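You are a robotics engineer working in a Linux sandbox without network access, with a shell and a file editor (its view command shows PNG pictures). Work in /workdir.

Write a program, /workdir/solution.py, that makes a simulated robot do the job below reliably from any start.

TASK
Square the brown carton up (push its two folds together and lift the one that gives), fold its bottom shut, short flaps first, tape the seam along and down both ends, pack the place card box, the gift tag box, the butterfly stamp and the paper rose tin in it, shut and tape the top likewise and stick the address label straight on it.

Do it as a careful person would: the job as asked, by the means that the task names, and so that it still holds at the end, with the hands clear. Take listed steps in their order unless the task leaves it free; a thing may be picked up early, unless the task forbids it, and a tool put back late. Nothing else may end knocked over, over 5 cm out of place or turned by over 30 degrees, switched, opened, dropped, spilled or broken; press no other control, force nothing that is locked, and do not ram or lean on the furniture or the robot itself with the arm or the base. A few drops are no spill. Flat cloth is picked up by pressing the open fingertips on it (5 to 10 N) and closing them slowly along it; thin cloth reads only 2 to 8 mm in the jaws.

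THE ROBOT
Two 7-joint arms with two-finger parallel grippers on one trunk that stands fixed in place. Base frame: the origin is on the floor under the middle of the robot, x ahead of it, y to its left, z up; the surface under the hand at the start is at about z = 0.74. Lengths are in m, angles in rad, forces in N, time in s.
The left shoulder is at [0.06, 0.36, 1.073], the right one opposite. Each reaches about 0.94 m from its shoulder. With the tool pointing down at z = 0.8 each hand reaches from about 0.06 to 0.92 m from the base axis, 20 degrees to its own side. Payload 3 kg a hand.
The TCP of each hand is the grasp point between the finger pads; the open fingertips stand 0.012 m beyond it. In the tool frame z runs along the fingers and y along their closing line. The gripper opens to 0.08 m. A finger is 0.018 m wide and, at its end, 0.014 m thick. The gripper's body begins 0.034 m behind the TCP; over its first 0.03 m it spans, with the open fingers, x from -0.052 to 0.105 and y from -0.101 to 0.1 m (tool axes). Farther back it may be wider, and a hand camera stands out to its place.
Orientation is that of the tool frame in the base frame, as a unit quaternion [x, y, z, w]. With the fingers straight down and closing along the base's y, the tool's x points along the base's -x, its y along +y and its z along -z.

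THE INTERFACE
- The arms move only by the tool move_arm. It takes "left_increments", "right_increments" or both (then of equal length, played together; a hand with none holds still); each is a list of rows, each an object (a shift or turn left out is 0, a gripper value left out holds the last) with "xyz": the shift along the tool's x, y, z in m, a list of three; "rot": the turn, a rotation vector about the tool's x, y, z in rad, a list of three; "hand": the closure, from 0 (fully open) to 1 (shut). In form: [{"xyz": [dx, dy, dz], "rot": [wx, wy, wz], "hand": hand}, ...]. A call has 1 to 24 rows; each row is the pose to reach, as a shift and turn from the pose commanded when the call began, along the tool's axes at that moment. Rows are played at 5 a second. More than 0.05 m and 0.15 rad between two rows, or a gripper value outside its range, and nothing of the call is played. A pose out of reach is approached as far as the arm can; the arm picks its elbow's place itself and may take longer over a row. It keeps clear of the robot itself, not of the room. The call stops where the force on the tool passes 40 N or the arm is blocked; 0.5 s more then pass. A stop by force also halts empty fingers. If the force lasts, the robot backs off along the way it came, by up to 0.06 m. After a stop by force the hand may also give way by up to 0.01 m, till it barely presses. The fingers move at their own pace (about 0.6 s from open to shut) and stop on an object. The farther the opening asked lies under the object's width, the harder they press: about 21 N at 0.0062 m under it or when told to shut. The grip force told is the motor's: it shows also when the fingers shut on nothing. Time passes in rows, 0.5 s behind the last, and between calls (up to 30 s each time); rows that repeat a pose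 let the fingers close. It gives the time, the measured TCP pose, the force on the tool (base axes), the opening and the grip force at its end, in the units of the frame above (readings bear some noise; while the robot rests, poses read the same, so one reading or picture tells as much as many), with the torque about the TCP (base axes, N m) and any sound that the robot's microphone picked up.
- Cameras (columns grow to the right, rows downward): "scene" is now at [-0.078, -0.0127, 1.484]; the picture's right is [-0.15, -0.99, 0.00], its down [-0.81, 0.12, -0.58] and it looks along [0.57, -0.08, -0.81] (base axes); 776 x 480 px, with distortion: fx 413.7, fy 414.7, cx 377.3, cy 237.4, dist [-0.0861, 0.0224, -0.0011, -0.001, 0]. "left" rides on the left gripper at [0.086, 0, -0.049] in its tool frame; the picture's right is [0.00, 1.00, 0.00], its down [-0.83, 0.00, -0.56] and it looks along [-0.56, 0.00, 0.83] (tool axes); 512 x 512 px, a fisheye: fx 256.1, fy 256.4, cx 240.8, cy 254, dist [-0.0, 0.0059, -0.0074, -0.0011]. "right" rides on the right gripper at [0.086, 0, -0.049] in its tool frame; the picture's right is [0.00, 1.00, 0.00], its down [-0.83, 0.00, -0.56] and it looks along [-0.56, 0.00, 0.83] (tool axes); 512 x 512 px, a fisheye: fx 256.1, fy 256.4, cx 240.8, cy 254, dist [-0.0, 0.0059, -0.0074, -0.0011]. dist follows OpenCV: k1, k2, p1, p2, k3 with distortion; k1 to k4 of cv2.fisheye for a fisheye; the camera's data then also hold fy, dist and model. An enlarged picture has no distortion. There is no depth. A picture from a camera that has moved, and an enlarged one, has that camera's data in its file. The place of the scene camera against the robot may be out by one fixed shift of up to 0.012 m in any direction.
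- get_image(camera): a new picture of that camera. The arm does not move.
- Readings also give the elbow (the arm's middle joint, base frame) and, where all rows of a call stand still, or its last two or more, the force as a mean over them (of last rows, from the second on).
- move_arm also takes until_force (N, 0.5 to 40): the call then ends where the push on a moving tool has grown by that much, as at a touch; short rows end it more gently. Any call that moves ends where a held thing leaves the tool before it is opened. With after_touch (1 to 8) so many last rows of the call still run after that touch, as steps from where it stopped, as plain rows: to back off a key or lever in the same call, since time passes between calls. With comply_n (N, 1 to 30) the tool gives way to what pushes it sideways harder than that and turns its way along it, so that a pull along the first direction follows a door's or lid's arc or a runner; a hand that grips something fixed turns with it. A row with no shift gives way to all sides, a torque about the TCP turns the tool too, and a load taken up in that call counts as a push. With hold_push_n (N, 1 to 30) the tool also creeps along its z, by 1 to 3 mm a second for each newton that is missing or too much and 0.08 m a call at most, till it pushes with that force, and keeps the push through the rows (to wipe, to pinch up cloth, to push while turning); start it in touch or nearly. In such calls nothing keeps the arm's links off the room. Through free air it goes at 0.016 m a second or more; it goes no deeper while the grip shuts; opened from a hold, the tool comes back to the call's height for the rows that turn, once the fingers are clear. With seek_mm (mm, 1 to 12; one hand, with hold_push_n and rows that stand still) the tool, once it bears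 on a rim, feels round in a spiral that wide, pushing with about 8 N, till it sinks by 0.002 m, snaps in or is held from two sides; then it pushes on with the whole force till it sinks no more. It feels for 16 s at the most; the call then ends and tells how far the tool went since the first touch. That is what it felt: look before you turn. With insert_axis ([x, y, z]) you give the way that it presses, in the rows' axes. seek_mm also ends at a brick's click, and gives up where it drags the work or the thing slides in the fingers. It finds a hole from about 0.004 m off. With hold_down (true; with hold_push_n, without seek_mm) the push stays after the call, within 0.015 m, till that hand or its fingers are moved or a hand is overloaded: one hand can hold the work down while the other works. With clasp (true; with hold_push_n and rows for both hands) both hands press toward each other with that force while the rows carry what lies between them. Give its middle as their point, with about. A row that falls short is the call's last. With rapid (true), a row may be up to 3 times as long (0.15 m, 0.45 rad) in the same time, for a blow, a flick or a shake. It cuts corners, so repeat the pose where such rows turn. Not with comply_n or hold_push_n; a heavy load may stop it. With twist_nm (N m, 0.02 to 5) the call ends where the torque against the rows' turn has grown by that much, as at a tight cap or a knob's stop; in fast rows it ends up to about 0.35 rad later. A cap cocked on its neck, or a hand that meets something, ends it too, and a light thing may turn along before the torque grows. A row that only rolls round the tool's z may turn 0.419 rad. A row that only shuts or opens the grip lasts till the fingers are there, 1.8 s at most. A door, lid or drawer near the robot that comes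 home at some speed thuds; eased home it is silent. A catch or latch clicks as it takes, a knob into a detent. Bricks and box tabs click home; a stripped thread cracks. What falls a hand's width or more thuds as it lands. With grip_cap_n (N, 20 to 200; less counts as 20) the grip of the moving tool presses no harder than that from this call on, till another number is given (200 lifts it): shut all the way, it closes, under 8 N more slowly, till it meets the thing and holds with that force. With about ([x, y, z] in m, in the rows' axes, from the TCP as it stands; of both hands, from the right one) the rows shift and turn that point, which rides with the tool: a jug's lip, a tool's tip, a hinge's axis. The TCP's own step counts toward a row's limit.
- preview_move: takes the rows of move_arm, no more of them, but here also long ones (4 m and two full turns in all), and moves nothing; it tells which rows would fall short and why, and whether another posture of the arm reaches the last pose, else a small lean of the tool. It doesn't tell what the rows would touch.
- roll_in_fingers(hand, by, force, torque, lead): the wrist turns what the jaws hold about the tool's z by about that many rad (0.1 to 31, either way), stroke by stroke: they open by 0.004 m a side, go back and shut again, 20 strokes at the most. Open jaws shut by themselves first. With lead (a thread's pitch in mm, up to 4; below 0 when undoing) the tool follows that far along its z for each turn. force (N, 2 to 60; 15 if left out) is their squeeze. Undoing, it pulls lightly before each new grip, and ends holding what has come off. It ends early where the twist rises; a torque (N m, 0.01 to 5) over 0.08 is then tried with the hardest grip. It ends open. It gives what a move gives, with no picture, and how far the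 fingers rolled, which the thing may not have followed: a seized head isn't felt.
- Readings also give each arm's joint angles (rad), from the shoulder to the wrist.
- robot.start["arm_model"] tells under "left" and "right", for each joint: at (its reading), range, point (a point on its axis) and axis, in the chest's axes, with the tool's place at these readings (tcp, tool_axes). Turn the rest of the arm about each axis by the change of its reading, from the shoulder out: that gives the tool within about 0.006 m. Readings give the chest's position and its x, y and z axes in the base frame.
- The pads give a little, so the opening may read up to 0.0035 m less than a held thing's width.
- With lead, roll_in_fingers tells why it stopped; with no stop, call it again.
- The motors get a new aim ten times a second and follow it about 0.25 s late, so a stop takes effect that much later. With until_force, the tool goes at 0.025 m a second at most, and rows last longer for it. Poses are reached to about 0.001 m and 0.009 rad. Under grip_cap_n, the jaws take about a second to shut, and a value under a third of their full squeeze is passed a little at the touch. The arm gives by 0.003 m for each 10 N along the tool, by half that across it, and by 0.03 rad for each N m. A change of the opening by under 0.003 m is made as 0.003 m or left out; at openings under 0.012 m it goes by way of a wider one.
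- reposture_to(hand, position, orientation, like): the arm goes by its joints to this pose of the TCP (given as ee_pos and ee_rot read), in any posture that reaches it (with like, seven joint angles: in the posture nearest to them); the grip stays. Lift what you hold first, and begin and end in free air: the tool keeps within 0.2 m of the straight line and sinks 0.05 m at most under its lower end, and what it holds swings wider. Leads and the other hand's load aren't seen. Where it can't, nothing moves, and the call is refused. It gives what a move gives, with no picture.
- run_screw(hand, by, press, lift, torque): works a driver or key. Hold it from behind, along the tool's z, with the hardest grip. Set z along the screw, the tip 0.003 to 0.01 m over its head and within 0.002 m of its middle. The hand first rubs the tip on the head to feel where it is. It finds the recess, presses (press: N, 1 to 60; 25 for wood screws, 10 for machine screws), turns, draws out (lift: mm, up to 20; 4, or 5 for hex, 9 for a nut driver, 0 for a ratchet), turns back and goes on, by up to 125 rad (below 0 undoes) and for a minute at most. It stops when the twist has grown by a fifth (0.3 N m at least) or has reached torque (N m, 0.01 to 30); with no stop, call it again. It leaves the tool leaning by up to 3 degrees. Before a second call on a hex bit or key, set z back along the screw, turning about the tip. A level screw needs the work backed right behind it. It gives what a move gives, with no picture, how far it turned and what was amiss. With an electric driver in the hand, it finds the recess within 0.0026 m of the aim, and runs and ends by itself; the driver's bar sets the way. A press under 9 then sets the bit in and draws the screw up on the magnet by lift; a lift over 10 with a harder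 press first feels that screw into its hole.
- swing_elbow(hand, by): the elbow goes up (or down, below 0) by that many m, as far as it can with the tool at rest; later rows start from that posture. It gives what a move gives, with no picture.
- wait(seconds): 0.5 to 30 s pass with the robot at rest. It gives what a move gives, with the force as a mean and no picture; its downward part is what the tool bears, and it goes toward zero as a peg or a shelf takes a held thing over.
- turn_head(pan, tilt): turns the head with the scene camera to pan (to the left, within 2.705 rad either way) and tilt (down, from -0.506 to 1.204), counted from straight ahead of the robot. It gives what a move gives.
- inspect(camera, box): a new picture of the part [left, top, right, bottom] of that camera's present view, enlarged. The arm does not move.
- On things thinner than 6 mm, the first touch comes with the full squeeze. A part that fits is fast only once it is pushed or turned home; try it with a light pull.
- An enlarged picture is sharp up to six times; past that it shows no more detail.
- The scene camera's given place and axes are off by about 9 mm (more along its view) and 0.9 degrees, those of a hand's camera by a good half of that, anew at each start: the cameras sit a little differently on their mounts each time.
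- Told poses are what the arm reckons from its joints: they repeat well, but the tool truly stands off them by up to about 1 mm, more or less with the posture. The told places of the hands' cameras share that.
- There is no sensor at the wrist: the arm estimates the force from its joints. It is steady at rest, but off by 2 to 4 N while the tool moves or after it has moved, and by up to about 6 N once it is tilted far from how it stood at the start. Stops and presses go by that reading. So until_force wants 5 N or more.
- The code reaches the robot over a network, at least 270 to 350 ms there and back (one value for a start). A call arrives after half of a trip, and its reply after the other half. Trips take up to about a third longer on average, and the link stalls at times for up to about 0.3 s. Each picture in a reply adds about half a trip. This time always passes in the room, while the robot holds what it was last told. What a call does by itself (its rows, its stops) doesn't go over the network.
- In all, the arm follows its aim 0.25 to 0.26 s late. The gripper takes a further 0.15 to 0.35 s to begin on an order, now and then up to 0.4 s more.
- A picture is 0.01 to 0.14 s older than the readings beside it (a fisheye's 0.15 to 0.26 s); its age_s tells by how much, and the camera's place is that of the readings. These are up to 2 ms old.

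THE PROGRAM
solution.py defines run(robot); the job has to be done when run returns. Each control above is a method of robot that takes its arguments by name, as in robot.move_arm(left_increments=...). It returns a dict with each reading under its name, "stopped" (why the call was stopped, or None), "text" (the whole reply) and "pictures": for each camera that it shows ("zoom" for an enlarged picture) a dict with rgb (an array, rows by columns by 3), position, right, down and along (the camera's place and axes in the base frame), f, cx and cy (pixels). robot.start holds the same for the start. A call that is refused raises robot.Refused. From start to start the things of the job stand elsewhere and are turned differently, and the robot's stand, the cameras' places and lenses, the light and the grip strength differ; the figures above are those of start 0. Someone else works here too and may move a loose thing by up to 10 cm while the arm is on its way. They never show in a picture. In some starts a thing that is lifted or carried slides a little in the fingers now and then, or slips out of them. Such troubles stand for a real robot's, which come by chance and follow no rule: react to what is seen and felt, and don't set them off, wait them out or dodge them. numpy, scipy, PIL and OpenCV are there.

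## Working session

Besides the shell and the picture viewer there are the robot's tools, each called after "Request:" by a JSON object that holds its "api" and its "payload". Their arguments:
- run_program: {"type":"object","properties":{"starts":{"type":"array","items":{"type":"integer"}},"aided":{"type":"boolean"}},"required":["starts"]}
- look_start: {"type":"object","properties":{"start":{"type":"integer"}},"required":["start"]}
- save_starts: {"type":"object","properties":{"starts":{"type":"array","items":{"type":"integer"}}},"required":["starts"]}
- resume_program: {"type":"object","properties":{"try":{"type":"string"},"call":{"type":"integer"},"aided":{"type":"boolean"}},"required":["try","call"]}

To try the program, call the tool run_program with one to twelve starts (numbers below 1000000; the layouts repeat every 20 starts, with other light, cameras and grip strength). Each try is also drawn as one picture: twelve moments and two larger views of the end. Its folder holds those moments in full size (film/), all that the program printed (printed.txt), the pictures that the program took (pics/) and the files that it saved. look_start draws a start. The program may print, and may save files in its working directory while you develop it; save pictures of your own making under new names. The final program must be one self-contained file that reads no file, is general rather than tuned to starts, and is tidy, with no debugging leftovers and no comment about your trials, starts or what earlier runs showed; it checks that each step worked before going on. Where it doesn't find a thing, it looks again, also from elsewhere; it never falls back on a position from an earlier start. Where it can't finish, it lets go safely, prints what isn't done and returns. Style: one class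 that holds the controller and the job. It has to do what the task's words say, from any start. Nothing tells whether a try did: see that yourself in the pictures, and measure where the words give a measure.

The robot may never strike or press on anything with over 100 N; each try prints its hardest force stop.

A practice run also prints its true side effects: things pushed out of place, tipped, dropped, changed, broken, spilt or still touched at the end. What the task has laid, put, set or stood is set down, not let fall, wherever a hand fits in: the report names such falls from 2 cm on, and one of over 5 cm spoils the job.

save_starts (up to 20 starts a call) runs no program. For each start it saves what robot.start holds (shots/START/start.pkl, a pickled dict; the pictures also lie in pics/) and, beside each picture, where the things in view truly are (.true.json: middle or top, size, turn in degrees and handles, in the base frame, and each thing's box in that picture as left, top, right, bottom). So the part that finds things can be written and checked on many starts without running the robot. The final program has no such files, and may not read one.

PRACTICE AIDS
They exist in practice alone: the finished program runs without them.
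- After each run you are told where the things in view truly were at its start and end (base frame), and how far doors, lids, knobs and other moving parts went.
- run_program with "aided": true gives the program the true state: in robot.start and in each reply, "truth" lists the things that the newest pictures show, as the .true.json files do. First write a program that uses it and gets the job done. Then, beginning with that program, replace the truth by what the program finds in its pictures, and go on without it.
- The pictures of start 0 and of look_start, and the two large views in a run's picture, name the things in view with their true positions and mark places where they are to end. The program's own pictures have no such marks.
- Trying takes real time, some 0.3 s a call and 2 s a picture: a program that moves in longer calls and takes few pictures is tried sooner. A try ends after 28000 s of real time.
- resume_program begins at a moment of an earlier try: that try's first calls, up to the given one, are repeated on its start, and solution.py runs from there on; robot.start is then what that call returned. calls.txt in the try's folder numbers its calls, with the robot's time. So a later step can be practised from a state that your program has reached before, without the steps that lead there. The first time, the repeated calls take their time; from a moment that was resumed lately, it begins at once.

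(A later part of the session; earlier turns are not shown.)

```bash
cd /workdir && for n in 0 5 3 9; do echo "## $n"; sed -n '/^== 1/,$p' runs/072_start$n/log.txt | grep -v '^== 1' | sed 's/  */ /g' | cut -c1-150 | grep -v 'File\|\^\^\|~~\|:71[124]\|:731\|square_up:7\(49\|5[056]\)\|left_\|^$\|fold_short\|raise\|roll_over:79[3456]'; done
```

```text
## 0
 #23 see flat carton True score 0.35 moved [-1.3 3.8 1. ] err flat c 2.0 2.3 0.2
 #26 slide_flat:713 l[-2.4 -2.7 11.2] 0.000 r[-4.7 -6.1 13. ] 0.000 rw2 
 #27 slide_flat:713 l[-0.6 -6.6 10.9] 0.000 r[-3.4 -3.2 10.9] 0.000 rw2 
 #33 see flat carton True score 0.62 moved [-8.1 -5.6 2.3] err flat c -3.9 -2.1 2.4
 #37 see flat carton True score 0.44 moved [ 4.7 2.8 -2.1] err flat c 0.8 0.7 0.3
 #40 slide_flat:713 l[-0.1 -5.8 11.6] 0.000 r[-1.5 -7.8 12.8] 0.000 rw2 
 #46 see flat carton True score 0.63 moved [-0.3 -2.8 0.4] err flat c -4.2 -2.9 1.8
 #50 see flat carton True score 0.61 moved [ 5.6 1.9 -2.3] err flat c 1.5 -1.0 -0.5
 #52 open_folds:732 l[ 0.7 1.6 -1. ] 0.048 r[-0.5 -0.9 1.5] 0.048 rw2 
 #53 open_folds:734 l[-7.9 16.5 1.3] 0.048 r[ 5.8 -17. 1.1] 0.048 rw2 
 #54 open_folds:735 l[-6.5 13.2 0.1] 0.048 r[ 5.5 -17.6 3.2] 0.048 rw2 
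 #55 open_folds:739 l[-0.2 1.1 -0.4] 0.048 r[ 0.4 0.3 -0.1] 0.048 btf-1 rw2 
 #60 see flat carton True score 0.63 moved [ 6.9 1.9 -1.2] err flat c 1.7 -1.0 -0.4
 #64 see flat carton True score 0.65 moved [0. 0. 0.] err flat c 1.7 -1.0 -0.4
 #66 open_folds:732 l[0.3 0.9 0.3] 0.048 r[-1.9 -1. 0.9] 0.048 btf-1 rw2 
 #67 open_folds:734 l[-6.9 23.4 2.8] 0.048 r[ 5.6 -21.9 0.6] 0.048 btf-1 rw2 
 #68 open_folds:735 l[-6.4 18.4 1. ] 0.048 r[ 5.8 -22.3 3.8] 0.048 btf-1 rw2 
 #69 open_folds:739 l[-1.3 0.4 0.6] 0.048 r[-0.6 0.8 0. ] 0.048 btf-1 rw2 
 #74 see flat carton True score 0.65 moved [ 0. -0.9 -0.1] err flat c 1.7 -0.9 -0.5
 #78 see flat carton True score 0.65 moved [ 0. 0. -0.1] err flat c 1.7 -0.9 -0.6
 #80 open_folds:732 l[ 1. 1.1 -1.6] 0.048 r[-0.6 -0.7 -0.1] 0.048 btf-1 rw2 
 #81 open_folds:734 l[-6.1 27.9 1.5] 0.048 r[ 6.5 -24.2 2.3] 0.048 btf-1 rw2 
 #82 open_folds:735 l[-1.7 10.8 0. ] 0.048 r[ 2.1 -8.1 2.3] 0.048 btf-1 rw2 
 #83 square_up:747 l[ 0.8 7.2 -0.4] 0.048 r[ 1.6 -1.4 7. ] 0.048 btf-1 rw2 
 #86 square_up:754 r[-1. -1.8 1.4] 0.048 rw2 
 #87 square_up:754 r[0.2 0.7 0.6] 0.048 rw2 
 #94 see carton True score 0.70 moved [ 3.1 -18.8 -0.1] err carton 4.4 -12.7 -0.6
 #95 see carton True score 0.70 moved [0. 0. 0.] err carton 4.4 -12.7 -0.6
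== 2 square the carton up: call 95 t 250 [ 0.449 0.055 0.74 17.393] rw2 carton 4.4 -12.7 -0.6
 #97 see carton True score 0.73 moved [-0.3 0.3 -0.3] err carton 4.1 -12.4 -0.9
 #98 roll_over:785 l[1.8 4.9 0.4] 0.040 r[-2.1 -1.2 -0.5] 0.040 rw75 
 #99 roll_over:787 l[-6.2 25.3 7.1] 0.039 r[ 4.3 -16.1 4.7] 0.042 rw78 
 #100 roll_over:790 l[-1.9 14.4 0.3] 0.040 r[ 1.3 -10.5 -3.2] 0.041 rw89 
 #101 roll_over:791 l[ 2.5 13.3 -0.7] 0.040 r[-3.6 -8.8 0.2] 0.040 rw91 
 #110 see carton True score 0.78 moved [-2.5 -0.9 -0.3] err carton -0.5 -1.9 0.7
== 3 stand it bottom up: call 110 t 284 [ 0.46 0.025 0.74 -15. ] rw89 carton 2.0 -1.0 1.0
 #112 see carton True score 0.79 moved [-2.8 -0.9 -0.4] err carton -0.8 -1.9 0.6
 #119 fold_long_flaps:853 l[ 0.6 0.6 -0.4] 0.033 r[-1.1 -1.2 1.4] 0.032 lbf92 rbf87 rw88 
 #120 fold_long_flaps:854 l[ 3.1 -1.6 9. ] 0.032 r[-3.5 2.7 9.4] 0.032 bbf42 fbf40 lbf92 rbf88 rw87 
 #121 fold_long_flaps:856 l[-4.8 2.4 13.4] 0.032 r[ 4.9 2. 13.6] 0.032 bbf90 fbf86 lbf92 rbf90 rw87 
 #122 fold_long_flaps:857 l[ 0. 0.1 -2.3] 0.033 r[0.9 1.2 2.7] 0.032 bbf45 btf1 fbf42 lbf92 rbf88 rw87 
 #123 fold_long_flaps:858 l[0.6 0. 1.5] 0.033 r[-0.4 0.1 2.1] 0.032 bbf45 btf1 fbf42 lbf92 rbf88 rw87 
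 #127 see carton True score 0.64 moved [ 0.3 -0.6 0.5] err carton -0.7 -1.6 0.5
== 4 fold the bottom shut: call 127 t 325 [ 0.46 0.025 0.74 -15. ] bbf45 btf1 fbf42 lbf92 rbf88 rw87 carton -1.0 -1.0 0.0
 #130 see gun True score 0.92 moved [-2.2 -0.9 -0.4] err gun 0.1 -2.2 0.0
FAILED at call 131
 self.play(self.places[name], before)
 return self.move(*(placed(place, step) for step in steps), **options)
RuntimeError: the right hand fell short of its pose
left [0.601 0.399 1.081] [ 0.2 0.9 -0.9] [-1.58 0.57 1.7 2.04 -0.6 1.25 0.35]
right [ 0.362 -0.337 0.848] [0.1 1.5 4.3] [ 0.92 -0.22 -1.03 2.91 -2.87 0.26 -0.5 ]
time_s: 333.7
## 5
 #24 see flat carton True score 0.44 moved [-1.9 -0.9 0.9] err flat c -1.7 -1.9 0.1
 #27 slide_flat:713 l[4.8 3.1 9.4] 0.000 r[3.5 2. 9.5] 0.000 rw2 
 #33 see flat carton True score 0.61 moved [-0.6 -0.6 0.7] err flat c -1.4 -2.6 -0.1
 #37 see flat carton True score 0.49 moved [ 0. -0.6 0.1] err flat c -1.4 -3.2 -0.0
 #39 open_folds:732 l[ 1. -0.3 0.4] 0.048 r[-0.9 -0.6 -0.4] 0.048 rw2 
 #40 open_folds:734 l[ 2.3 21.3 2.2] 0.048 r[ -3.3 -22.4 -1.4] 0.048 rw2 
 #41 open_folds:735 l[ 2.5 19.9 -1.5] 0.048 r[ -5. -20.7 3. ] 0.048 rw2 
 #42 open_folds:739 l[ 0.9 -0.1 -0.4] 0.048 r[-0.3 0.9 0.1] 0.048 rw2 
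 #47 see flat carton True score 0.59 moved [-0.9 -1.6 -0.4] err flat c -1.4 -2.2 -0.5
 #51 see flat carton True score 0.37 moved [ 0. -0.9 0.1] err flat c -1.4 -3.1 -0.4
 #53 open_folds:732 l[ 0.7 -1.4 0.1] 0.048 r[0.8 0.6 0.6] 0.048 rw2 
 #54 open_folds:734 l[ 5.1 18.9 -0.5] 0.048 r[ -1.7 -20.6 0.9] 0.048 rw2 
 #55 open_folds:735 l[ 1.6 5.3 -0.6] 0.048 r[-2. -4.7 1.1] 0.048 rw2 
 #56 square_up:747 l[ 0.4 5.1 -1. ] 0.048 r[-2.3 -1. 10.2] 0.048 rw2 
 #59 square_up:754 r[-0.9 1. 2.9] 0.048 rw2 
 #60 square_up:754 r[-0.9 0.4 -0.5] 0.048 rw2 
 #67 see carton True score 0.62 moved [ -5.5 -21.1 -0.5] err carton -2.8 -11.7 -0.0
 #68 see carton True score 0.62 moved [ 0. 0. -0.1] err carton -2.8 -11.7 -0.1
== 2 square the carton up: call 68 t 178 [ 0.399 0.087 0.74 -8.096] rw2 carton -2.8 -11.7 -0.1
 #70 see carton True score 0.62 moved [0. 0. 0.] err carton -2.8 -11.7 -0.1
 #71 roll_over:785 l[-0.4 -1.8 0.1] 0.040 r[ 0. -1.2 2.1] 0.040 rw75 
 #72 roll_over:787 l[-0.4 15.2 4.6] 0.040 r[ -1. -14.2 5.9] 0.041 rw79 
 #73 roll_over:790 l[ 2.9 6.3 -1.1] 0.040 r[-1.3 -9.2 -0.7] 0.040 rw89 
 #74 roll_over:791 l[ 0.7 1.4 -1.3] 0.040 r[ 1.5 -4.5 1. ] 0.040 rw91 
FAILED at call 74
 self.move(*(placed(place + (goal - place) * angle / 90, self.clasp(hold, angle, -0.0035, 0.025))
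 for angle in range(6, 91, 6)))
RuntimeError: the right hand fell short of its pose
left [0.49 0.28 0.904] [ 0.7 1.4 -1.3] [-1.29 0.98 1.06 2.21 0.41 1.28 1.64]
right [0.425 0.034 0.917] [ 1.5 -4.5 1. ] [-0.86 1.73 1.22 2.63 -0.17 -0.42 2.07]
time_s: 196.0
## 3
 #23 see flat carton True score 0.65 moved [-4.4 0.9 2.2] err flat c -1.5 -2.5 1.0
 #25 open_folds:732 l[-1.2 -1. 0.8] 0.048 r[-0.7 -0.4 1.7] 0.048 rw2 
 #26 open_folds:734 l[-3.7 20.9 1.5] 0.048 r[ -0.7 -20.8 1.6] 0.048 rw2 
 #27 open_folds:735 l[-1.7 7.4 -0.2] 0.048 r[ 1.8 -7. 3.1] 0.048 rw2 
 #28 square_up:747 l[-1.7 4.3 -1.2] 0.048 r[-0.3 -0.5 5.8] 0.048 rw2 
 #31 square_up:754 r[-0.4 -1.7 3.1] 0.048 rw2 
 #32 square_up:754 r[ 0. -0.2 0.6] 0.048 rw2 
 #39 see carton True score 0.70 moved [ -3.1 -21.2 0.3] err carton 1.0 -14.2 0.1
 #40 see carton True score 0.67 moved [-0.6 0.3 -0.8] err carton 0.4 -13.8 -0.7
== 2 square the carton up: call 40 t 89 [ 0.608 -0.023 0.74 2.25 ] rw75 carton 0.4 -13.8 -0.7
 #42 see carton True score 0.70 moved [0. 0. 0.] err carton 0.4 -13.8 -0.7
 #43 roll_over:785 l[-0.3 0.3 0.1] 0.040 r[ 0.8 1.8 -1. ] 0.040 rw75 
 #44 roll_over:787 l[-5.2 18.7 4. ] 0.040 r[ 1.9 -14.6 6.3] 0.041 rw78 
 #45 roll_over:790 l[-1.1 7. -1.8] 0.040 r[-0.1 -6.4 -2.1] 0.040 rw90 
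 #46 roll_over:791 l[0.9 7.7 0.1] 0.040 r[-3.1 -7.9 -1.2] 0.040 rw90 
 #55 see carton True score 0.79 moved [-5. -0.6 -1.1] err carton -2.0 -3.1 -0.1
== 3 stand it bottom up: call 55 t 122 [ 0.57 0.05 0.74 -15. ] rw89 carton 3.0 -2.5 1.0
 #57 see carton True score 0.79 moved [-5. -0.9 -1.1] err carton -2.0 -3.4 -0.1
FAILED at call 63
 self.hover(place, start, 0.06, 0.032)
 self.move(*[self.lifted(goal, 1.05)] * 2, above, above, goal, gap=gap)
RuntimeError: the left hand fell short of its pose
left [0.663 0.042 1.05 ] [-0.3 0.2 -1.8] [-0.44 1.31 1.72 1.45 -1.28 1.7 0.8 ]
right [0.482 0.047 1.05 ] [-0.4 -0.2 3.1] [-0.45 0.32 1.3 2.01 -0.32 1. 1.25]
time_s: 144.3
## 9
 #23 see flat carton True score 0.42 moved [-2.8 -2.5 2.7] err flat c -2.0 0.2 2.3
 #26 slide_flat:713 l[3.8 0.1 7.8] 0.000 r[ 4.6 -0.4 9.9] 0.000 rw2 
 #32 see flat carton True score 0.55 moved [-4.7 -0.9 2.2] err flat c -5.8 1.7 1.8
 #36 see flat carton True score 0.50 moved [-12.2 1.6 7. ] err flat c -18.0 3.3 8.8
 #41 see flat carton True score 0.56 moved [19.4 -2.8 -9.6] err flat c 1.4 0.5 -0.8
 #45 see flat carton True score 0.50 moved [-0.3 0. 0.2] err flat c 1.0 0.5 -0.6
 #50 see flat carton True score 0.51 moved [-0.3 0.3 0.3] err flat c 1.0 0.8 -0.5
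 #52 open_folds:732 l[1.2 0. 0.5] 0.048 r[-1. -0.4 0.5] 0.048 rw2 
 #53 open_folds:734 l[ 1.8 19.2 1.6] 0.048 r[ -3.4 -21.5 0.2] 0.048 rw2 
 #54 open_folds:735 l[ 3.2 17.6 1. ] 0.048 r[ -4.9 -22.6 1.8] 0.048 rw2 
 #55 open_folds:739 l[0. 0.6 0.7] 0.048 r[-0.7 1.7 0.2] 0.048 rw2 
 #60 see flat carton True score 0.57 moved [ 0.3 2.5 -0.5] err flat c 1.7 1.0 -0.3
 #64 see flat carton True score 0.48 moved [-3.7 1.6 0.5] err flat c -2.1 2.5 0.2
 #66 open_folds:732 l[ 0.4 -0.4 -0.3] 0.048 r[-0.3 0.3 1.9] 0.048 rw2 
 #67 open_folds:734 l[ 5.6 22.5 1.5] 0.048 r[ -4.9 -23.4 -0.2] 0.048 rw2 
 #68 open_folds:735 l[0.9 5.4 0.4] 0.048 r[-2.2 -6. -1.1] 0.048 rw2 
 #69 square_up:747 l[ 2.5 6.6 -0.8] 0.048 r[-1.9 -3.5 8. ] 0.048 rw2 
 #72 square_up:754 r[-1.7 -0.8 3.8] 0.048 rw2 
 #73 square_up:754 r[ 0.4 -0.4 0.3] 0.048 rw2 
 #80 see carton True score 0.60 moved [ -5. -16.6 0.3] err carton -0.4 -7.5 0.0
 #81 see carton True score 0.60 moved [ 0. -0.3 -0.3] err carton -0.4 -7.8 -0.3
== 2 square the carton up: call 81 t 210 [ 0.446 -0.006 0.74 -10.264] rw75 carton -0.4 -7.8 -0.3
 #83 see carton True score 0.62 moved [-0.3 0. -0.1] err carton -0.7 -7.8 -0.4
 #84 roll_over:785 l[ 1.5 -0.8 -0.7] 0.040 r[ 0.2 1.1 -1.9] 0.040 rw75 
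 #85 roll_over:787 l[ 2.9 16.5 2.7] 0.039 r[ -0.2 -12.7 3.9] 0.041 rw79 
 #86 roll_over:790 l[ 3. 9.9 -2.1] 0.040 r[-1.2 -7.7 -4.3] 0.040 rw90 
 #87 roll_over:791 l[ 3. 11.2 -0.4] 0.040 r[-2.8 -7.7 -2.8] 0.040 rw89 
 #96 see carton True score 0.74 moved [-0.6 2.8 -0.3] err carton -1.1 1.3 -0.3
== 3 stand it bottom up: call 96 t 245 [ 0.495 0.07 0.74 -15. ] rw88 carton -0.5 -1.5 0.0
 #98 see carton True score 0.75 moved [-0.6 2.8 -0.3] err carton -1.1 1.3 -0.3
 #104 STOP stopped in row 7 (left hand): the arm was blocked (arm near the other arm); the commanded pose is now the measured one ['fold_flaps', 'fold
FAILED at call 104
 self.hover(place, start, 0.06, 0.032)
 self.move(*[self.lifted(goal, 1.05)] * 2, above, above, goal, gap=gap)
RuntimeError: stopped in row 7 (left hand): the arm was blocked (arm near the other arm); the commanded pose is now the measured one
left [0.577 0.098 1.051] [-1.2 1.4 1.3] [-0.81 1.26 1.78 1.91 -1.11 1.55 0.89]
right [0.413 0.047 1.053] [-0.8 -1.2 0.5] [-1.2 0.14 2.06 2.23 -0.08 0.85 1.17]
time_s: 267.7
```

View /workdir/runs/072_start0/film.png

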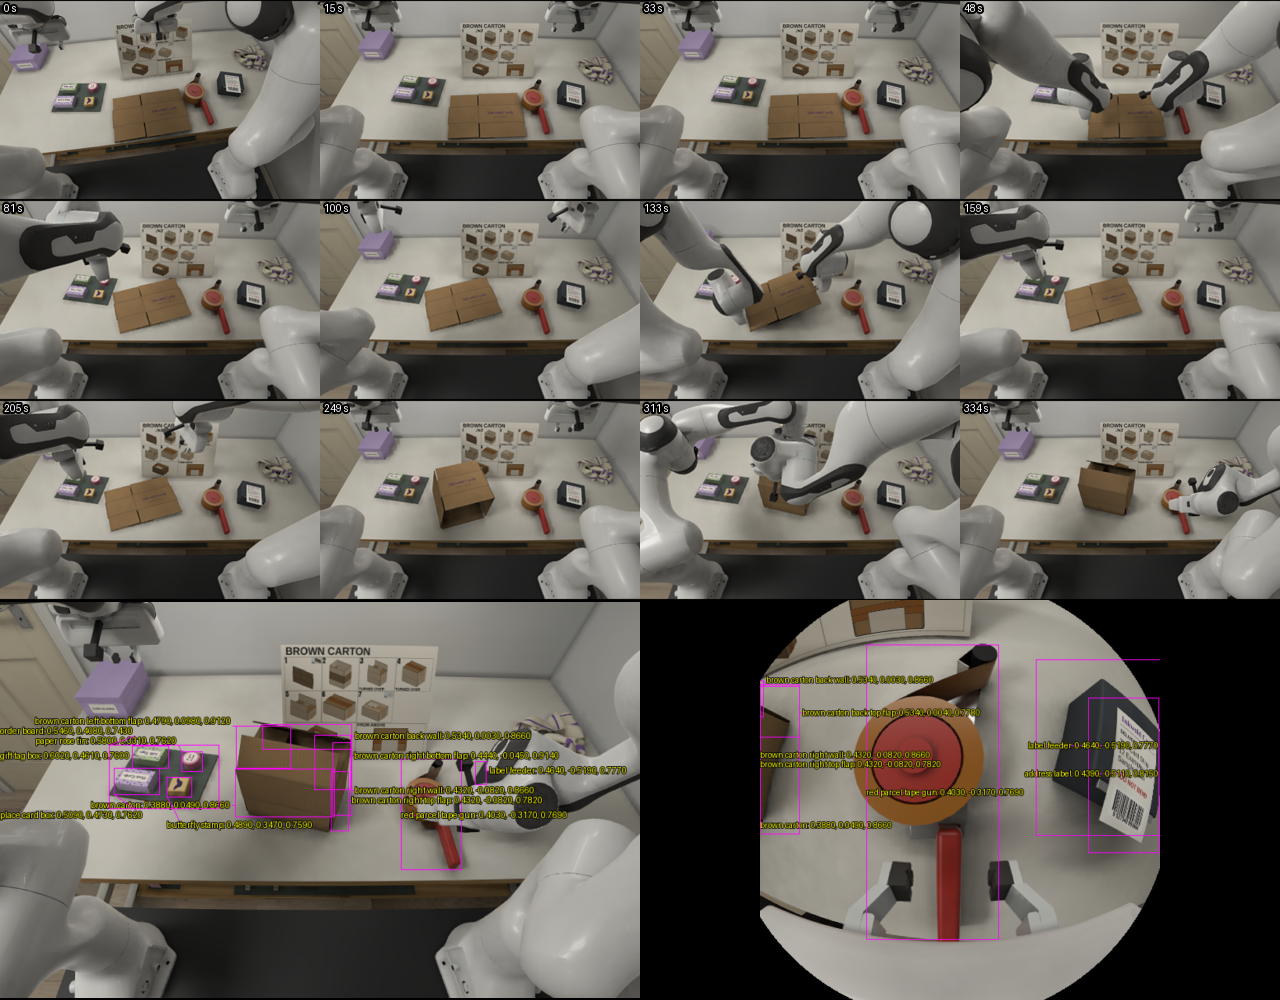

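```bash
cd /workdir; wc -l src/*.py; ls tools dev
```

```text
  189 src/00_head.py
  119 src/10_move.py
   81 src/20_see.py
  143 src/22_find.py
   36 src/25_room.py
   98 src/30_poses.py
  212 src/40_carton.py
  100 src/50_tape.py
   27 src/60_pack.py
   56 src/70_label.py
   18 src/90_run.py
 1079 total
dev:
base.py
e1.py
e10.py
e11.py
e12.py
e13.py
e14.py
e15.py
e16.py
e17.py
e18.py
e19.py
e2.py
e20.py
e21.py
e22.py
e23.py
e24.py
e25.py
e26.py
e27.py
e28.py
e3.py
e30.py
e31.py
e32.py
e4.py
e5.py
e6.py
e7.py
e8.py
e9.py
gun.py
harness.py
via.py
x1.py
x2.py
x3.py
x4.py

tools:
aik.py
build.py
kin.py
last.sh
lay.py
lay2.py
layouts.pkl
mont.py
off.py
out.sh
p1.py
p10.py
p2.py
p3.py
p4.py
p5.py
p6.py
p7.py
p8.py
p9.py
sub.py
v1.py
v2.py
v3.py
v4.py
v5.py
v6.py
v7.py
vis.py
```

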